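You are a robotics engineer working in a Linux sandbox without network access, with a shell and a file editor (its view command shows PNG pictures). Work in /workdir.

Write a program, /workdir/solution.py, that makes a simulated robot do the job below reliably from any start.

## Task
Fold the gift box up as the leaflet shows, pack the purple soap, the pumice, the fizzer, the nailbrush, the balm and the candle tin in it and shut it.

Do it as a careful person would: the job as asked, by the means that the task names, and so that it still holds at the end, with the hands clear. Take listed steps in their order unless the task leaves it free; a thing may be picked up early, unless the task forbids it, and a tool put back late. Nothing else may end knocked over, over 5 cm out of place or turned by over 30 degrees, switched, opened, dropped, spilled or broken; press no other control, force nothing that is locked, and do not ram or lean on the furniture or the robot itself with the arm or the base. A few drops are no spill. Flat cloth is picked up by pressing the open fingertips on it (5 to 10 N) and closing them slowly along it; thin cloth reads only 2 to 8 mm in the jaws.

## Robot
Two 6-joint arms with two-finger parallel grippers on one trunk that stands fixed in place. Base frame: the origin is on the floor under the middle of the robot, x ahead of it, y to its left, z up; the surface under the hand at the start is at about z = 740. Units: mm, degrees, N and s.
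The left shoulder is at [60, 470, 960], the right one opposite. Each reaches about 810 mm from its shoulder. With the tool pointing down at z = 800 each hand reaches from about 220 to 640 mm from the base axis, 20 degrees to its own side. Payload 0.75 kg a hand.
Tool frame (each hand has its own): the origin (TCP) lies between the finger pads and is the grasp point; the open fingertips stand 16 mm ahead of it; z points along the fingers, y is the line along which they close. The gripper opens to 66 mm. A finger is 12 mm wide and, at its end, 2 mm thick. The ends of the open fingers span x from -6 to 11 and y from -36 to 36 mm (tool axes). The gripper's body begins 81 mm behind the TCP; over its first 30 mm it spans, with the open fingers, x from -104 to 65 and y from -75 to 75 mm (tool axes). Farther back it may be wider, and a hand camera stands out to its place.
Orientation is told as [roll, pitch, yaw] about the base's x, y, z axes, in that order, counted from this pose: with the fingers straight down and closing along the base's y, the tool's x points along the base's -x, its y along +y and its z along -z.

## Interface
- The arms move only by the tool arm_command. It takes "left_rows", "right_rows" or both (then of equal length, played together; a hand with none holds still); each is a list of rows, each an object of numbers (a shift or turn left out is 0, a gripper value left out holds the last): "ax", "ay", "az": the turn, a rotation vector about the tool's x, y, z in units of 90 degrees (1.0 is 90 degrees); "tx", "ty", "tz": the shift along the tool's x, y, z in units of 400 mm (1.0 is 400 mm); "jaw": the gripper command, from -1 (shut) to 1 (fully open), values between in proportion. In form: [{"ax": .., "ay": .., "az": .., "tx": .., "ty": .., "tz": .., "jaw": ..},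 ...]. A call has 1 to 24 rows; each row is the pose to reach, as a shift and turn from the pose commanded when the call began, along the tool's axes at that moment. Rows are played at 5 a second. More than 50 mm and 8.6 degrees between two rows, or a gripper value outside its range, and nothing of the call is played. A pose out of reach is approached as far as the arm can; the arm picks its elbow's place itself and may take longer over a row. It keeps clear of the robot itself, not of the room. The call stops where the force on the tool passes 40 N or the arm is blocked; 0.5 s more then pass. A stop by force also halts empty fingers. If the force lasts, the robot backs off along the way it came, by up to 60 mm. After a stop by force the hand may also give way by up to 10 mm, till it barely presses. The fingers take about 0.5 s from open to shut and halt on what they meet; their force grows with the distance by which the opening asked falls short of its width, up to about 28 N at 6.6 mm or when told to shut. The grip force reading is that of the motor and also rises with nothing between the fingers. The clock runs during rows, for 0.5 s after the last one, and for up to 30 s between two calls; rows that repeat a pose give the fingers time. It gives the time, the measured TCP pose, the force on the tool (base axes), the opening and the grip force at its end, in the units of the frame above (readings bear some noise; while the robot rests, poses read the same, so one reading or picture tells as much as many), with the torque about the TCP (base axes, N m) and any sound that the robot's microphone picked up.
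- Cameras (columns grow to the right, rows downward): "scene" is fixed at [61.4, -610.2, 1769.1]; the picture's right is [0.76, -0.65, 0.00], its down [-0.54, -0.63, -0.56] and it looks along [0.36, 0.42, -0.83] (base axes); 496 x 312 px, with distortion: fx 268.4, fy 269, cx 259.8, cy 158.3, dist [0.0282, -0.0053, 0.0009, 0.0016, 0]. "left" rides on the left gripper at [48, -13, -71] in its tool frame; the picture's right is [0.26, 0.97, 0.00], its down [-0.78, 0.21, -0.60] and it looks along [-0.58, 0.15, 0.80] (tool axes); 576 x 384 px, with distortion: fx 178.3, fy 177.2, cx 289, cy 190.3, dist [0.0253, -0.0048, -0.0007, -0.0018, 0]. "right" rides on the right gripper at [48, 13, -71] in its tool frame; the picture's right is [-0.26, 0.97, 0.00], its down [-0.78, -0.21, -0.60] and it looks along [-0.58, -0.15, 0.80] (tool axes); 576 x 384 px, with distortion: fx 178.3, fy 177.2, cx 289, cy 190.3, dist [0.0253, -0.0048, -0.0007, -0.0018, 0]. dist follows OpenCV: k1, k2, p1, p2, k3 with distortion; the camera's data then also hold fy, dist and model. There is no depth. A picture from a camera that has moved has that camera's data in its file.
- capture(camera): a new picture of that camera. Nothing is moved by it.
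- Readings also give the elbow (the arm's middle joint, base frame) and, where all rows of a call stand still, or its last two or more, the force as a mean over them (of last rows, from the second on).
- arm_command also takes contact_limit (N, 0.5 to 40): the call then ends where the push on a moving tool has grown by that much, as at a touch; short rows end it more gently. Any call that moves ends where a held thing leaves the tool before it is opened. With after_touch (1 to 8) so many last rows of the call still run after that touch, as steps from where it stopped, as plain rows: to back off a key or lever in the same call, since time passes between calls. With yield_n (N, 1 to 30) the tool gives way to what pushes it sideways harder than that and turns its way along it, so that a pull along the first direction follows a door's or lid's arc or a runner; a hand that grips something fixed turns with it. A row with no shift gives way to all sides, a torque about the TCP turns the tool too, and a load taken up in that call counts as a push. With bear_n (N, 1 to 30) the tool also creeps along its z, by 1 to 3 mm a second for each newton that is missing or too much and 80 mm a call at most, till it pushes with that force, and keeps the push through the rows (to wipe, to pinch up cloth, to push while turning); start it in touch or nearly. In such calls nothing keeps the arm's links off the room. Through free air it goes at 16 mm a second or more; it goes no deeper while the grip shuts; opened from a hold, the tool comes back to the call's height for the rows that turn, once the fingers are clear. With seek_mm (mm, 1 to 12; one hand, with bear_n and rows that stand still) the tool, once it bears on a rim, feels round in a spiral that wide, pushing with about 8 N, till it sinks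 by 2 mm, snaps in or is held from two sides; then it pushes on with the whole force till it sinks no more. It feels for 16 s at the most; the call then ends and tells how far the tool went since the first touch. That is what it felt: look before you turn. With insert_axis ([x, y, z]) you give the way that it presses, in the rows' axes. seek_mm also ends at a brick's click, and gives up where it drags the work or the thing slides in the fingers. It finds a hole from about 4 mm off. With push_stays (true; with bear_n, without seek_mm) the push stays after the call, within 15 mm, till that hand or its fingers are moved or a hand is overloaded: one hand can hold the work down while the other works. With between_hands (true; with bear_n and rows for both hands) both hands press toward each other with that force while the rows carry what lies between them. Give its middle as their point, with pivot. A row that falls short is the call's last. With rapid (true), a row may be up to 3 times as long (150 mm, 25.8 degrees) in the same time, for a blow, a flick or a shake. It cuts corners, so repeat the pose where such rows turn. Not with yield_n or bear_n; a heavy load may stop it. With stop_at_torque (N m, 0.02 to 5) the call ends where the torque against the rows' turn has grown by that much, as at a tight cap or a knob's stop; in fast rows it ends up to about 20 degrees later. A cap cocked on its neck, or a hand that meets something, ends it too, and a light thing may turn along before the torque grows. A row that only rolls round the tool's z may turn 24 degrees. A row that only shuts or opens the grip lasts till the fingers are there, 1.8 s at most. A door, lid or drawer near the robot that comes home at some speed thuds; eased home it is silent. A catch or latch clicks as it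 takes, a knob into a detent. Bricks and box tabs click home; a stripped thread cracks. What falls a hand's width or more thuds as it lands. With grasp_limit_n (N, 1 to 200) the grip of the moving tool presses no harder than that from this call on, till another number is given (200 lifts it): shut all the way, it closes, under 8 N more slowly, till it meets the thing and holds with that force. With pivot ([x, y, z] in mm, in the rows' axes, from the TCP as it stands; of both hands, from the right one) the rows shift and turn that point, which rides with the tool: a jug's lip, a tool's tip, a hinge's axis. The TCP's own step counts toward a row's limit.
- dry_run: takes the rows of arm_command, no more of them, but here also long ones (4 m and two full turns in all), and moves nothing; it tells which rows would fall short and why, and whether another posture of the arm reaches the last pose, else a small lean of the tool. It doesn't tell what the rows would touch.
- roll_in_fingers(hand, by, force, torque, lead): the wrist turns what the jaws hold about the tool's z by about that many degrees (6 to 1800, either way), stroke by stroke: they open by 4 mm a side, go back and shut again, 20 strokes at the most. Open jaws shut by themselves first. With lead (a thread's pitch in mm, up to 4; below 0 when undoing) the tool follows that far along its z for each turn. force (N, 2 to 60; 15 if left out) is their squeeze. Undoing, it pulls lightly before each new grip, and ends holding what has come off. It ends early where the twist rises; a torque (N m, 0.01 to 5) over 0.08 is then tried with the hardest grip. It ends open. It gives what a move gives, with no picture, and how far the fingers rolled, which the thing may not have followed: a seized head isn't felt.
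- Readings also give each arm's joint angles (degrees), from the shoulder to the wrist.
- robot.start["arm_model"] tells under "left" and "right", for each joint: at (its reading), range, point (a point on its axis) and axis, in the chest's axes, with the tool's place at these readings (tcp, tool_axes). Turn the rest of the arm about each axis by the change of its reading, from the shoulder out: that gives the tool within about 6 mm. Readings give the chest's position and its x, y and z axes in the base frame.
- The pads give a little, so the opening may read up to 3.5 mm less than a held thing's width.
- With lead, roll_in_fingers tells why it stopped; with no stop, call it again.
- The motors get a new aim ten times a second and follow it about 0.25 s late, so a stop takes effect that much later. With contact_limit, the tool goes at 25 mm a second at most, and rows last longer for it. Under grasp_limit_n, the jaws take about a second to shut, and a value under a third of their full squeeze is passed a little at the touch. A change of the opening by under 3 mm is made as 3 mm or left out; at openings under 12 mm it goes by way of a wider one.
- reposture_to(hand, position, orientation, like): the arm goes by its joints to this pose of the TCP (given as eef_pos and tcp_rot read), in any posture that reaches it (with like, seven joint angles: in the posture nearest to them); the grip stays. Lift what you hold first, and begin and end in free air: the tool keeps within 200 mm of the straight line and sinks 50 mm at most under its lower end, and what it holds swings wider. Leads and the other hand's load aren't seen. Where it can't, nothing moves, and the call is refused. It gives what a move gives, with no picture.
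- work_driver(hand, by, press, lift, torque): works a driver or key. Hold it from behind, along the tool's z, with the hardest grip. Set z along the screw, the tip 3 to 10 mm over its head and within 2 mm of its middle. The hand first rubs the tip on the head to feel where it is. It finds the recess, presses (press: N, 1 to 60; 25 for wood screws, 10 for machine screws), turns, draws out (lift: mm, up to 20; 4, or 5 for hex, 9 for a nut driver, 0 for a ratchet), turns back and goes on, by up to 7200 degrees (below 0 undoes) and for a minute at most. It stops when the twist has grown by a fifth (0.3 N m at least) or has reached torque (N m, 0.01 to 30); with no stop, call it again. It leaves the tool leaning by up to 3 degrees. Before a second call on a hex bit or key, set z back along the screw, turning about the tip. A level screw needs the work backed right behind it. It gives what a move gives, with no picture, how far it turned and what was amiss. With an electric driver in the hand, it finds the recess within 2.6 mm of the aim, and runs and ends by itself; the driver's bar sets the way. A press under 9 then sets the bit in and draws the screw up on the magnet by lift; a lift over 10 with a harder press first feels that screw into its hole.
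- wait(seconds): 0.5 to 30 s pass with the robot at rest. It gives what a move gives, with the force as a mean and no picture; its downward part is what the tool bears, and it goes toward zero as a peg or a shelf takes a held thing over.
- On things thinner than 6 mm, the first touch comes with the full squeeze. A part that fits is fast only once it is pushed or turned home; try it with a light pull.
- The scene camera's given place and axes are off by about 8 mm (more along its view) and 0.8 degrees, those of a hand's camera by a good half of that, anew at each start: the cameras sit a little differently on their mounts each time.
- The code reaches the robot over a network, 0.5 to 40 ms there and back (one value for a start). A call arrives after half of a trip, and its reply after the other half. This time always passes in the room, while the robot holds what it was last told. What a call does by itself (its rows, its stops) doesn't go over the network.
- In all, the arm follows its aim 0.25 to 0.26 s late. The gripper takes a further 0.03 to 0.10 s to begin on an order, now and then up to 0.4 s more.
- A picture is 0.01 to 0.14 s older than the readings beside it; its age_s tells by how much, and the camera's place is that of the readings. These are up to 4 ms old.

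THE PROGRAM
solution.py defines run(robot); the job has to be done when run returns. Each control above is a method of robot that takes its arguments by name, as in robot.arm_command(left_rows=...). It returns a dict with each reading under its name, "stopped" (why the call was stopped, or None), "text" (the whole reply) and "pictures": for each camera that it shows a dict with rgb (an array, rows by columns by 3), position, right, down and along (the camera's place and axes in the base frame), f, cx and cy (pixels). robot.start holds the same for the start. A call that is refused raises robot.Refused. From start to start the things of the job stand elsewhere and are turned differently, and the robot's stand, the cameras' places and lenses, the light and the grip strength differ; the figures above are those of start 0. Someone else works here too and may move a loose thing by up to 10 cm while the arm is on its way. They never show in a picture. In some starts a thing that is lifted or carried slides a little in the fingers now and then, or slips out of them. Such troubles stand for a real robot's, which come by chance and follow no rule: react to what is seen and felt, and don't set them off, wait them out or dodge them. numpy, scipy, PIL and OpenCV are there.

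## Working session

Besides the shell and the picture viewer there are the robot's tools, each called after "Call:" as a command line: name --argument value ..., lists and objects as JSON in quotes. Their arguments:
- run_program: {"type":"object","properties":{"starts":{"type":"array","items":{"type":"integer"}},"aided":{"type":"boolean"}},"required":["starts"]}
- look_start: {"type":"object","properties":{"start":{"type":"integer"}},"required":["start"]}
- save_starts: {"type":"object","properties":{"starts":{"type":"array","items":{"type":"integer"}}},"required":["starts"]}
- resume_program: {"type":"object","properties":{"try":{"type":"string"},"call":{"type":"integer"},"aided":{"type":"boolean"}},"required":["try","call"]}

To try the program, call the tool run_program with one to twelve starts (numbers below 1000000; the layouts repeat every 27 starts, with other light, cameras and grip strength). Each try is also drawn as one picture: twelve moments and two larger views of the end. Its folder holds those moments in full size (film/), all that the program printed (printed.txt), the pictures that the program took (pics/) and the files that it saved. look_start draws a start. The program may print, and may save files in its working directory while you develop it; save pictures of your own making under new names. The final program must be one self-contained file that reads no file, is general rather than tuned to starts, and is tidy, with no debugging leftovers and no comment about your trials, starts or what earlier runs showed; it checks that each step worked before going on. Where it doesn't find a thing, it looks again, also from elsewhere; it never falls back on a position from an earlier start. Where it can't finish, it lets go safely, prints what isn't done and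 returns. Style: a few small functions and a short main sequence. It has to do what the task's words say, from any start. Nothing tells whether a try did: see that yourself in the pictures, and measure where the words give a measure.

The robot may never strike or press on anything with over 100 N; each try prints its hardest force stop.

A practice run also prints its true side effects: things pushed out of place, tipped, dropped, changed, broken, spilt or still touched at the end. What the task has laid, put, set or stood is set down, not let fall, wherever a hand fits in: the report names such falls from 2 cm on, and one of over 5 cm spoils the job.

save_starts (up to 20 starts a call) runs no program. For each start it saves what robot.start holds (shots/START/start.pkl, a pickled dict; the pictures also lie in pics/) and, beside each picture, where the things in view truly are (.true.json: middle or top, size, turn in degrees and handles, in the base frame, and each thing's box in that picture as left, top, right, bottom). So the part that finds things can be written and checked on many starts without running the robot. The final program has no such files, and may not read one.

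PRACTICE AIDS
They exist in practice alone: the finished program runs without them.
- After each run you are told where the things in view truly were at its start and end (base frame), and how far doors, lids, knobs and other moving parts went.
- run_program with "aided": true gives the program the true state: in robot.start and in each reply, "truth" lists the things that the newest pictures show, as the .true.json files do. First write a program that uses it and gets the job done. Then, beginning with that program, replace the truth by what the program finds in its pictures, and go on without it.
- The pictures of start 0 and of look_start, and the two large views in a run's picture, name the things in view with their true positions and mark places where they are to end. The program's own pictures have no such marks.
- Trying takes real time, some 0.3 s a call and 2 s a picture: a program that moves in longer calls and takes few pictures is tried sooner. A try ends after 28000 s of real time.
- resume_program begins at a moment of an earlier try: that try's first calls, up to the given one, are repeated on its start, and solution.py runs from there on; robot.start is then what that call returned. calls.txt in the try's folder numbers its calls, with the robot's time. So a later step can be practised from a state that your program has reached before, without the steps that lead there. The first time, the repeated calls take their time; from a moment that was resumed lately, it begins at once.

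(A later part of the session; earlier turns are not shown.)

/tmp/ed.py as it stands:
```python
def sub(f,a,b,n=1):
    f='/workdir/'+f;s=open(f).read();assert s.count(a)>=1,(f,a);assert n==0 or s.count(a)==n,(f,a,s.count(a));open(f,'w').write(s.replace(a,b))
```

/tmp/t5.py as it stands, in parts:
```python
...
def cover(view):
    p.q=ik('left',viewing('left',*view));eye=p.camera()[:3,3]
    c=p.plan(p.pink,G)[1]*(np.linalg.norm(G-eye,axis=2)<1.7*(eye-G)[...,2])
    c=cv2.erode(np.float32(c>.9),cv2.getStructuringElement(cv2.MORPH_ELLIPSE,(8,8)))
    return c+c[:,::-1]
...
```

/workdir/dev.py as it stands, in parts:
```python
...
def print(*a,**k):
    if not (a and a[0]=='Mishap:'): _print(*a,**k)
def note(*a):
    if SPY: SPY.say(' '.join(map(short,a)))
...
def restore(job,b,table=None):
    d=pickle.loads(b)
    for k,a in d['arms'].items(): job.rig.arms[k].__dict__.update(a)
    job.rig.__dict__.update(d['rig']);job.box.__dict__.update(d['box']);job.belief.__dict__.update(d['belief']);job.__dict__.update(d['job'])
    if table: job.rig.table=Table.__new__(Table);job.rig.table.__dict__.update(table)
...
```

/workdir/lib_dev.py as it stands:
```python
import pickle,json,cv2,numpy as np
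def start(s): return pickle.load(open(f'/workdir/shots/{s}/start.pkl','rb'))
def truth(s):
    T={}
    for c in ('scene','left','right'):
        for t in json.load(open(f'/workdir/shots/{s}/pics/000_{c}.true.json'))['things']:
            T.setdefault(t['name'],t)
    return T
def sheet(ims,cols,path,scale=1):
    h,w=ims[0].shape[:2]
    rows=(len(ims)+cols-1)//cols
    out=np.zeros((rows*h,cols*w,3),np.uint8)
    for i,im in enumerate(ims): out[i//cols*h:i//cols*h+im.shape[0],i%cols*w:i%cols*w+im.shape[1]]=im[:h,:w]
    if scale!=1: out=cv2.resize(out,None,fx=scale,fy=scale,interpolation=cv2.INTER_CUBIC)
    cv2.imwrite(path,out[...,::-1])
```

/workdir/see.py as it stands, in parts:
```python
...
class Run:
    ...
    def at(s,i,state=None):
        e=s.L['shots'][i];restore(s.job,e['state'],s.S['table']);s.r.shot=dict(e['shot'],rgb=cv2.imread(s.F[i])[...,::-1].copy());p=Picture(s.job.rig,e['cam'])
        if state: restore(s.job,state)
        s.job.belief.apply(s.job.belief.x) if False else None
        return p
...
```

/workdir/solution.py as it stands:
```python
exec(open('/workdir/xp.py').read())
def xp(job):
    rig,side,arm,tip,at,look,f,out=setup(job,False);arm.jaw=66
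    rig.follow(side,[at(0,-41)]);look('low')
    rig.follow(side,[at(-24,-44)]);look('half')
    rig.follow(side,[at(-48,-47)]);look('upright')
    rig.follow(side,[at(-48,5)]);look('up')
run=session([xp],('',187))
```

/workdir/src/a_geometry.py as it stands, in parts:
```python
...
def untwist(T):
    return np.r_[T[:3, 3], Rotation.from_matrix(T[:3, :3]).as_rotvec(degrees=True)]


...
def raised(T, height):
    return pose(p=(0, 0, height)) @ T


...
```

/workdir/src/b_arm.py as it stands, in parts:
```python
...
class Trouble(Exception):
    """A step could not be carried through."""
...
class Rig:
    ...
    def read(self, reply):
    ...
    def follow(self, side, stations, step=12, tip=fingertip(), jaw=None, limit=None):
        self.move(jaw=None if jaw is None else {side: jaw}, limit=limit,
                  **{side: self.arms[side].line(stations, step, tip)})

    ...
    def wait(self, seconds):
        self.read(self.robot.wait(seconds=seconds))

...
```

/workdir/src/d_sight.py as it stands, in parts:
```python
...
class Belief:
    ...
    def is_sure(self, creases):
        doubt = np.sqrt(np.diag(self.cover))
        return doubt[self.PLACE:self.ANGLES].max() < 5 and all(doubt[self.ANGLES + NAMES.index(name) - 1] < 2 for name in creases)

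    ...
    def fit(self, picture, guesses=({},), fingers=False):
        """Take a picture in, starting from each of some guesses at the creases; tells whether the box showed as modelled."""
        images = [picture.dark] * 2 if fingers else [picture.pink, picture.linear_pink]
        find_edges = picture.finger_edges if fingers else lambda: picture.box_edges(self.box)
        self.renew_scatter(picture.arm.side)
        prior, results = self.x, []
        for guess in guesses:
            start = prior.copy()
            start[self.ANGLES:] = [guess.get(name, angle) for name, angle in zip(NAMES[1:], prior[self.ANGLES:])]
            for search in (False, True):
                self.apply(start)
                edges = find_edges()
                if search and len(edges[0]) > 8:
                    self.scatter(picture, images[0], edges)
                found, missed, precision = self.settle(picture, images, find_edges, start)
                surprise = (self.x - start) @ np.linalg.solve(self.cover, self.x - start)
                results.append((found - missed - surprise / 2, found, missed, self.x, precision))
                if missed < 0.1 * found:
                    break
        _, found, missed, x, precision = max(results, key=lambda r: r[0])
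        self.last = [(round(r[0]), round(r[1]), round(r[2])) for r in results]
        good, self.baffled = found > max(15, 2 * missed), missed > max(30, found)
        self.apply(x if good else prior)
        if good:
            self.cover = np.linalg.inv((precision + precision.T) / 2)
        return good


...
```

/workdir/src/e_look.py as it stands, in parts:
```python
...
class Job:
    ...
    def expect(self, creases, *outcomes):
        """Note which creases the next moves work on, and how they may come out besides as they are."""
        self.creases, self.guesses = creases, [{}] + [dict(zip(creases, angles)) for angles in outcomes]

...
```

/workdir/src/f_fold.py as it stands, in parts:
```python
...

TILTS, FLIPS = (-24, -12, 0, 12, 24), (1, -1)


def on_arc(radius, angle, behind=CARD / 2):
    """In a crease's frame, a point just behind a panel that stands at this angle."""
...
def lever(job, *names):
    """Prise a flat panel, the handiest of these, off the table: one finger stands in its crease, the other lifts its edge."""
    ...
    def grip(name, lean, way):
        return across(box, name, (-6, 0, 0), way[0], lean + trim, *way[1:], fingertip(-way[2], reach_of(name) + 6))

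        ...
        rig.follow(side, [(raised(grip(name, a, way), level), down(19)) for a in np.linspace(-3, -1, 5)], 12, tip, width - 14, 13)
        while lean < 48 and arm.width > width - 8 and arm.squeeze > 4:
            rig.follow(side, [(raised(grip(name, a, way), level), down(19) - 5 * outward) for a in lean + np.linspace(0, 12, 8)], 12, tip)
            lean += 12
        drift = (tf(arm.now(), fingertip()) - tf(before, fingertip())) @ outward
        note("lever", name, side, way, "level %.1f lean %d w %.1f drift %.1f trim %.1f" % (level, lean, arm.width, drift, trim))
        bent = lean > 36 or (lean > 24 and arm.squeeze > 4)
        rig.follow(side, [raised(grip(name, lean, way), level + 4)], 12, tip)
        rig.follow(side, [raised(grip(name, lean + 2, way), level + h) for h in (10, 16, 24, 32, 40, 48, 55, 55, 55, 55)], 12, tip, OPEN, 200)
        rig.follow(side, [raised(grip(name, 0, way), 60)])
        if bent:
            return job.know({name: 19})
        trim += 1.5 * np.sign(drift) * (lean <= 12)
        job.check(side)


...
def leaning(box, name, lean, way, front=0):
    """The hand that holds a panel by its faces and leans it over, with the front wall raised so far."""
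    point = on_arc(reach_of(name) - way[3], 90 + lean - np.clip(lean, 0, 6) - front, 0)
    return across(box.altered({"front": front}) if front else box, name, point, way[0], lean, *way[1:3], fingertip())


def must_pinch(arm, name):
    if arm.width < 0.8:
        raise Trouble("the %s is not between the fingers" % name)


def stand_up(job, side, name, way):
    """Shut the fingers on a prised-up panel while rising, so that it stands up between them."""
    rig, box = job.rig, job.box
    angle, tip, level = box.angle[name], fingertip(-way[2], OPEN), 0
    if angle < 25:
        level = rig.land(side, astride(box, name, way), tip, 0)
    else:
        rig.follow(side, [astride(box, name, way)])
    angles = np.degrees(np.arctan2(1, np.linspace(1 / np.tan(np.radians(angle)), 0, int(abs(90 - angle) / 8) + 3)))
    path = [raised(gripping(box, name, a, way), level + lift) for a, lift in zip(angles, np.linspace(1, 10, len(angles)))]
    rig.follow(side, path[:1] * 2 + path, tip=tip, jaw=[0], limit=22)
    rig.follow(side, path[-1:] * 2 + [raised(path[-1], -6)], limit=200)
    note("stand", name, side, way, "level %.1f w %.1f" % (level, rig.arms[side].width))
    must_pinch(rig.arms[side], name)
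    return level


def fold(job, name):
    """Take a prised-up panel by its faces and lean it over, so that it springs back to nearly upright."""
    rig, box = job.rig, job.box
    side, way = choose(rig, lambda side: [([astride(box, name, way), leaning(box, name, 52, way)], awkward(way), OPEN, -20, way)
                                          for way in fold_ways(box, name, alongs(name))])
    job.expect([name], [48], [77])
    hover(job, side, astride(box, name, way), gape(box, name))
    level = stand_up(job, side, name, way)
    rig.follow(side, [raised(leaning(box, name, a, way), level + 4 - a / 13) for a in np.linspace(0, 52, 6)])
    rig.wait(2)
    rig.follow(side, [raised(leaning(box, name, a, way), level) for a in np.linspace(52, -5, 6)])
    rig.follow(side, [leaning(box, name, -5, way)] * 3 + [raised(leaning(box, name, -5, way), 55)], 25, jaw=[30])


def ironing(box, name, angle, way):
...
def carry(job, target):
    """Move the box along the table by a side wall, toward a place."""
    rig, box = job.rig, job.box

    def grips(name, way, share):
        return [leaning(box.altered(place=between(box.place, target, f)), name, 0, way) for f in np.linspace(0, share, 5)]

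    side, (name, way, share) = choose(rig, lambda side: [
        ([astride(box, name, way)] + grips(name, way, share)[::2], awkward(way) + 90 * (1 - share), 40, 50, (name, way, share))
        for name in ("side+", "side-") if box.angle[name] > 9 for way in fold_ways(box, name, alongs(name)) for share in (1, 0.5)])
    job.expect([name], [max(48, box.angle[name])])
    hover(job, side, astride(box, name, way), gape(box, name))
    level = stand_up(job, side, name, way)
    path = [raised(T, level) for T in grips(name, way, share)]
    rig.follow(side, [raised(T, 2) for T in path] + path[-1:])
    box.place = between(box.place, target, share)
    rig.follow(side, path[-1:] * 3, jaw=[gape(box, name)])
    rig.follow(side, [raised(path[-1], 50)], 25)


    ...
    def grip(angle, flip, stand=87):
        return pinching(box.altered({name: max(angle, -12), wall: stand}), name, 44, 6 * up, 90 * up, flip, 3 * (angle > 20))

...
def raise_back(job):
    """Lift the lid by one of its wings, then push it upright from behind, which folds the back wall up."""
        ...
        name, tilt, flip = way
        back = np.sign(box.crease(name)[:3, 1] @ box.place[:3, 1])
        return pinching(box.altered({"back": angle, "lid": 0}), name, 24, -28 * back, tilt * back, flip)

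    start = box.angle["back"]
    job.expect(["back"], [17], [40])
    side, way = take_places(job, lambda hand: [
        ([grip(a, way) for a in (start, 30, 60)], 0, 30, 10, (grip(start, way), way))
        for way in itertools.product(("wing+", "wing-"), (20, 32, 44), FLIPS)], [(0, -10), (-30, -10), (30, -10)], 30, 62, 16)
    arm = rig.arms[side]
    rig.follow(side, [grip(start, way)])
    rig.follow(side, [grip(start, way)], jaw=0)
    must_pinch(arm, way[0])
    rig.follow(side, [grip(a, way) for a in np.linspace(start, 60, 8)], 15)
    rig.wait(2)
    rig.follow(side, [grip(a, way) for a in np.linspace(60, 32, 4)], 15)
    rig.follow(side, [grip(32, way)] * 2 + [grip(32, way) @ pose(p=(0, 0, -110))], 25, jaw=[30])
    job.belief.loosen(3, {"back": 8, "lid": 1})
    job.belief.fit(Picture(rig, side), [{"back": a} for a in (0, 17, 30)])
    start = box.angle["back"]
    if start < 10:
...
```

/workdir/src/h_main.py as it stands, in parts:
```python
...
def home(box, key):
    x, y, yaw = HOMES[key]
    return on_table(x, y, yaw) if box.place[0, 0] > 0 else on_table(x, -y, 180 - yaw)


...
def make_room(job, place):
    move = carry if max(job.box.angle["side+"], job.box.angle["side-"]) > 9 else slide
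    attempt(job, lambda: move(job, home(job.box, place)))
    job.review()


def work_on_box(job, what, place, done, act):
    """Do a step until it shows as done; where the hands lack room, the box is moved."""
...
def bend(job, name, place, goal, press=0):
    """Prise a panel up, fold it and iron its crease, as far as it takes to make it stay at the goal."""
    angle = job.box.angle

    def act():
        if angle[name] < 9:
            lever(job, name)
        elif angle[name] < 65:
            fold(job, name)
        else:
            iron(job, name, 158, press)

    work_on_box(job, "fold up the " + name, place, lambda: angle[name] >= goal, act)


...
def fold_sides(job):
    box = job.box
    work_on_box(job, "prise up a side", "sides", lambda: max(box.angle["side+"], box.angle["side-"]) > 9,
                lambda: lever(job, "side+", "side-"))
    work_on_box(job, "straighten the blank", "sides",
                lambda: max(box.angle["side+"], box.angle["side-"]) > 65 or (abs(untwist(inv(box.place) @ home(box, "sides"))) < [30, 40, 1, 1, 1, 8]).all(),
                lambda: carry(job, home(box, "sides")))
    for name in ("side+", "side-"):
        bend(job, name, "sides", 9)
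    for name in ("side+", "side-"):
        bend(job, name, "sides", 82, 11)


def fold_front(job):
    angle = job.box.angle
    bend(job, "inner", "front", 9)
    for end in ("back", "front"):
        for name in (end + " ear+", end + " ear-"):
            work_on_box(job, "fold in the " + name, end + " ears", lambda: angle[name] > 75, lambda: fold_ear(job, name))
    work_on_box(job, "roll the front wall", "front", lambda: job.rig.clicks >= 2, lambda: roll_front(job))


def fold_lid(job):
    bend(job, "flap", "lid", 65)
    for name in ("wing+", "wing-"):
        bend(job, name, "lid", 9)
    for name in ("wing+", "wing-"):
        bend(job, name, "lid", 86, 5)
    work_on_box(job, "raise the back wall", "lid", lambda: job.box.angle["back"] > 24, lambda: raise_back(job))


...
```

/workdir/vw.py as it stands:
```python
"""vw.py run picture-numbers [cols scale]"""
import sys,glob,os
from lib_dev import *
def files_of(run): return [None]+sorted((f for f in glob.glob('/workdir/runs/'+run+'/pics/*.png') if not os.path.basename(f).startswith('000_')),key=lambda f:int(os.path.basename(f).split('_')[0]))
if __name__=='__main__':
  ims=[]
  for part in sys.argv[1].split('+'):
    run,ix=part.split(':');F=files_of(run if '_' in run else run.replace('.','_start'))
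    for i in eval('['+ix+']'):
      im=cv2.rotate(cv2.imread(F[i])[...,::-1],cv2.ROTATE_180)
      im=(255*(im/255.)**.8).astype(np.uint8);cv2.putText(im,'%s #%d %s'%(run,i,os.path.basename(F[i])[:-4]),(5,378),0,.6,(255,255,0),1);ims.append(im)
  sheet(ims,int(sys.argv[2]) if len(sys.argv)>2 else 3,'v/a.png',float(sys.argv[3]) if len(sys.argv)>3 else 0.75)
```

```bash
cd /workdir && cat /tmp/ed.py; cat > /tmp/e1.py <<'EOF'
import sys;sys.path.insert(0,'/tmp')
from ed import sub
F='/workdir/src/f_fold.py';H='/workdir/src/h_main.py';E='/workdir/src/e_look.py';D='/workdir/src/d_sight.py'
sub(F,'''TILTS, FLIPS = (-24, -12, 0, 12, 24), (1, -1)
''','''TILTS, FLIPS = (-24, -12, 0, 12, 24), (1, -1)
SIDES, WINGS = ("side+", "side-"), ("wing+", "wing-")
PRISED = 13     # from this angle on, a finger gets behind a panel's edge
''')
sub(F,'''        rig.follow(side, [raised(grip(name, lean + 2, way), level + h) for h in (10, 16, 24, 32, 40, 48, 55, 55, 55, 55)], 12, tip, OPEN, 200)
        rig.follow(side, [raised(grip(name, 0, way), 60)])
''','''        rig.follow(side, [raised(grip(name, lean + 2, way), level + h) for h in (8, 11, 13, 13, 13)], 12, tip, [arm.width, OPEN, OPEN], 200)
        rig.follow(side, [raised(grip(name, 0, way), level + 11)], 12, tip)
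        rig.follow(side, [raised(grip(name, 0, way), 60)])
''')
sub(F,'''def must_pinch(arm, name):
    if arm.width < 0.8:
        raise Trouble("the %s is not between the fingers" % name)
''','''def must_pinch(job, side, name):
    if not 0.8 < job.rig.arms[side].width < 12:
        job.expect([name], *[[angle] for angle in range(-60 * ("ear" in name), 111, 22)])
        raise Trouble("the %s is not between the fingers" % name)
''')
s=open(F).read()
s=s.replace('must_pinch(rig.arms[side], name)','must_pinch(job, side, name)').replace('must_pinch(arm, way[0])','must_pinch(job, side, way[0])')
open(F,'w').write(s)
sub(F,'''    rig.wait(2)
    rig.follow(side, [raised(leaning(box, name, a, way), level) for a in np.linspace(52, -5, 6)])
''','''    rig.wait(2)
    note("leant", name, "w %.1f" % rig.arms[side].width)
    must_pinch(job, side, name)
    rig.follow(side, [raised(leaning(box, name, a, way), level) for a in np.linspace(52, -5, 6)])
''')
sub(F,'''for name in ("side+", "side-") if box.angle[name] > 9 for way''','''for name in SIDES if box.angle[name] > PRISED for way''')
sub(F,'''itertools.product(("wing+", "wing-"), (20, 32, 44), FLIPS)''','''itertools.product(WINGS, (20, 32, 44), FLIPS)''')
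sub(H,'''    move = carry if max(job.box.angle["side+"], job.box.angle["side-"]) > 9 else slide
''','''    move = carry if max(map(job.box.angle.get, SIDES)) > PRISED else slide
''')
sub(H,'''        if angle[name] < 9:''','''        if angle[name] < PRISED:''')
sub(H,'''    box = job.box
    work_on_box(job, "prise up a side", "sides", lambda: max(box.angle["side+"], box.angle["side-"]) > 9,
                lambda: lever(job, "side+", "side-"))
    work_on_box(job, "straighten the blank", "sides",
                lambda: max(box.angle["side+"], box.angle["side-"]) > 65 or (abs(untwist(inv(box.place) @ home(box, "sides"))) < [30, 40, 1, 1, 1, 8]).all(),
                lambda: carry(job, home(box, "sides")))
    for name in ("side+", "side-"):
        bend(job, name, "sides", 9)
    for name in ("side+", "side-"):
        bend(job, name, "sides", 82, 11)
''','''    box = job.box

    def is_straight():
        return (abs(untwist(inv(box.place) @ home(box, "sides"))) < [30, 40, 1, 1, 1, 8]).all()

    work_on_box(job, "prise up a side", "sides", lambda: max(map(box.angle.get, SIDES)) > PRISED, lambda: lever(job, *SIDES))
    if max(map(box.angle.get, SIDES)) < 65:
        work_on_box(job, "straighten the blank", "sides", is_straight, lambda: carry(job, home(box, "sides")))
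    for goal, name in itertools.product((PRISED, 82), SIDES):
        bend(job, name, "sides", goal, 11)
''')
sub(H,'''bend(job, "inner", "front", 9)''','''bend(job, "inner", "front", PRISED)''')
sub(H,'''    bend(job, "flap", "lid", 65)
    for name in ("wing+", "wing-"):
        bend(job, name, "lid", 9)
    for name in ("wing+", "wing-"):
        bend(job, name, "lid", 86, 5)
    work_on_box(job, "raise the back wall", "lid", lambda: job.box.angle["back"] > 24, lambda: raise_back(job))
''','''    angle = job.box.angle

    def act():
        if min(map(angle.get, WINGS)) < 75:
            for goal, name in itertools.product((PRISED, 86), WINGS):
                bend(job, name, "lid", goal, 5)
        raise_back(job)

    bend(job, "flap", "lid", 65)
    work_on_box(job, "raise the back wall", "lid", lambda: angle["back"] > 24, act)
''')
sub(D,'''        _, found, missed, x, precision = max(results, key=lambda r: r[0])
''','''        score, found, missed, x, precision = max(results, key=lambda r: r[0])
''')
sub(D,'''            self.cover = np.linalg.inv((precision + precision.T) / 2)
        return good
''','''            disputed = np.any([abs(r[3] - x)[self.ANGLES:] > 12 for r in results if r[0] > score - 8], 0)
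            self.cover = np.linalg.inv((precision + precision.T) / 2)
            index = self.ANGLES + np.flatnonzero(disputed)
            self.cover[index, index] = np.maximum(self.cover[index, index], 9 ** 2)
        return good
''')
sub(D,'''        """Take a picture in, starting from each of some guesses at the creases; tells whether the box showed as modelled."""
''','''        """Take a picture in, starting from each of some guesses at the creases; tells whether the box showed as modelled.

        A crease stays in doubt if a quite different angle explains the picture nearly as well.
        """
''')
EOF
python3 /tmp/e1.py && cat > unsure.py <<'EOF'
"""unsure.py runs: reviews whose last picture would now leave the crease in doubt"""
exec(open('/workdir/see.py').read())
from multiprocessing import Pool
def one(run):
    R=Run(run);out=[];F=R.L['fits']
    for f in F:
        if f['who']!='review': continue
        i=f['index'];e=R.L['shots'][i];p=R.at(i,f['after']);B=R.job.belief
        if not R.job.creases: continue
        k=R.job.creases[0];was=B.is_sure([k]);restore(R.job,f['state']);B.fit(p,f['guesses'])
        out.append((run,i,k,was,B.is_sure([k]),round(B.box.angle[k]),round(e['ang'].get(k,0)) if k in e['fresh'] else None,B.last))
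    return out
A=sum(Pool(2).map(one,sys.argv[1:]),[])
print(len(A),'sure before',sum(a[3] for a in A),'now',sum(a[4] for a in A))
for a in A:
    if a[3] and not a[4]: print(a)
EOF
python3 unsure.py $(ls -d runs/074_start* | sed 's/runs\///;s/_start/./') | cut -c1-220
```

```text
def sub(f,a,b,n=1):
    f='/workdir/'+f;s=open(f).read();assert s.count(a)>=1,(f,a);assert n==0 or s.count(a)==n,(f,a,s.count(a));open(f,'w').write(s.replace(a,b))Traceback (most recent call last):
  File "/tmp/e1.py", line 4, in <module>
    sub(F,'''TILTS, FLIPS = (-24, -12, 0, 12, 24), (1, -1)
    ~~~^^^^^^^^^^^^^^^^^^^^^^^^^^^^^^^^^^^^^^^^^^^^^^^^^^^
    ''','''TILTS, FLIPS = (-24, -12, 0, 12, 24), (1, -1)
    ^^^^^^^^^^^^^^^^^^^^^^^^^^^^^^^^^^^^^^^^^^^^^^^^^^^^
    SIDES, WINGS = ("side+", "side-"), ("wing+", "wing-")
    ^^^^^^^^^^^^^^^^^^^^^^^^^^^^^^^^^^^^^^^^^^^^^^^^^^^^^
    PRISED = 13     # from this angle on, a finger gets behind a panel's edge
    ^^^^^^^^^^^^^^^^^^^^^^^^^^^^^^^^^^^^^^^^^^^^^^^^^^^^^^^^^^^^^^^^^^^^^^^^^
    ''')
    ^^^^
  File "/tmp/ed.py", line 2, in sub
    f='/workdir/'+f;s=open(f).read();assert s.count(a)>=1,(f,a);assert n==0 or s.count(a)==n,(f,a,s.count(a));open(f,'w').write(s.replace(a,b))
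                      ~~~~^^^
FileNotFoundError: [Errno 2] No such file or directory: '/workdir//workdir/src/f_fold.py'
python3.13: can't open file '/workdir/unsure.py': [Errno 2] No such file or directory
```

```bash
cd /workdir && sed -i "s#f='/workdir/'+f;#f=f if f[0]=='/' else '/workdir/'+f;#" /tmp/ed.py && python3 /tmp/e1.py && cat > unsure.py <<'EOF'
"""unsure.py runs: reviews whose last picture would now leave the crease in doubt"""
exec(open('/workdir/see.py').read())
from multiprocessing import Pool
def one(run):
    R=Run(run);out=[];F=R.L['fits']
    for f in F:
        if f['who']!='review': continue
        i=f['index'];e=R.L['shots'][i];p=R.at(i,f['after']);B=R.job.belief
        if not R.job.creases: continue
        k=R.job.creases[0];was=B.is_sure([k]);restore(R.job,f['state']);B.fit(p,f['guesses'])
        out.append((run,i,k,bool(was),bool(B.is_sure([k])),round(B.box.angle[k]),round(e['ang'].get(k,0)) if k in e['fresh'] else None,B.last))
    return out
A=sum(Pool(2).map(one,sys.argv[1:]),[])
print(len(A),'sure before',sum(a[3] for a in A),'now',sum(a[4] for a in A))
for a in A:
    if a[3] and not a[4]: print(a)
EOF
python3 unsure.py $(ls -d runs/074_start* | sed 's/runs\///;s/_start/./') | cut -c1-220
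```

```text
425 sure before 187 now 181
('074.60', 44, 'side-', True, False, 89, 88, [(74, 80, 5), (73, 81, 8), (73, 80, 7), (71, 84, 12), (67, 81, 13)])
('074.60', 54, 'back ear+', True, False, -8, None, [(49, 68, 18), (49, 68, 18), (49, 68, 18), (49, 68, 18), (52, 69, 17), (52, 69, 17), (56, 66, 10), (59, 71, 9), (59, 68, 9), (59, 68, 9)])
('074.61', 41, 'side-', True, False, 88, 88, [(79, 85, 6), (79, 85, 6), (76, 85, 8), (71, 86, 15), (77, 90, 12)])
('074.61', 55, 'back ear+', True, False, 0, -12, [(61, 70, 9), (61, 70, 9), (53, 71, 18), (53, 71, 18), (56, 72, 16), (56, 72, 16), (61, 70, 9), (61, 70, 9), (54, 71, 17), (54, 71, 17)])
('074.62', 151, 'lid', True, False, 92, 94, [(27, 38, 9), (30, 40, 9), (-6, 28, 34), (-9, 30, 34), (-35, 32, 66), (-34, 32, 65), (11, 30, 18), (6, 19, 12), (24, 37, 13), (23, 38, 14)])
('074.68', 150, 'lid', True, False, 92, 94, [(14, 30, 16), (21, 37, 16), (-1, 32, 31), (-1, 31, 31), (-6, 30, 35), (-5, 30, 34), (9, 18, 9), (8, 18, 9), (27, 38, 11), (27, 47, 17)])
('074.78', 111, 'wing+', True, False, 91, 91, [(67, 67, 0), (67, 67, 0), (67, 67, 0), (67, 67, 0)])
```

```bash
cd /workdir && sed -i 's/if r\[0\] > score - 8\]/if r[0] > score - 12]/' src/d_sight.py && python3 unsure.py $(ls -d runs/074_start* | sed 's/runs\///;s/_start/./') | head -1; timeout 550 python3 fake.py 0 9 23 2>&1 | cut -c1-200 | head -30; printf "exec(open('/workdir/dev.py').read())\nrun=session()\n" > solution.py
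```

```text
425 sure before 187 now 179
0 DONE t=1118 cpu=13
   carries: ['fold in the back ear+', 'roll the front wall', 'pack pumice'] parked 3
    544 1103 WARN GAP shut the lid ['order:223', 'shut_lid:451'] (16,)
9 DONE t=1139 cpu=17
   carries: ['fold in the back ear-', 'roll the front wall', 'pack candle tin'] parked 4
    561 1123 WARN GAP shut the lid ['order:223', 'shut_lid:451'] (18,)
23 DONE t=1168 cpu=18
   carries: ['fold in the back ear+', 'roll the front wall', 'pack pumice'] parked 5
    580 1152 WARN GAP shut the lid ['order:223', 'shut_lid:451'] (17,)
```

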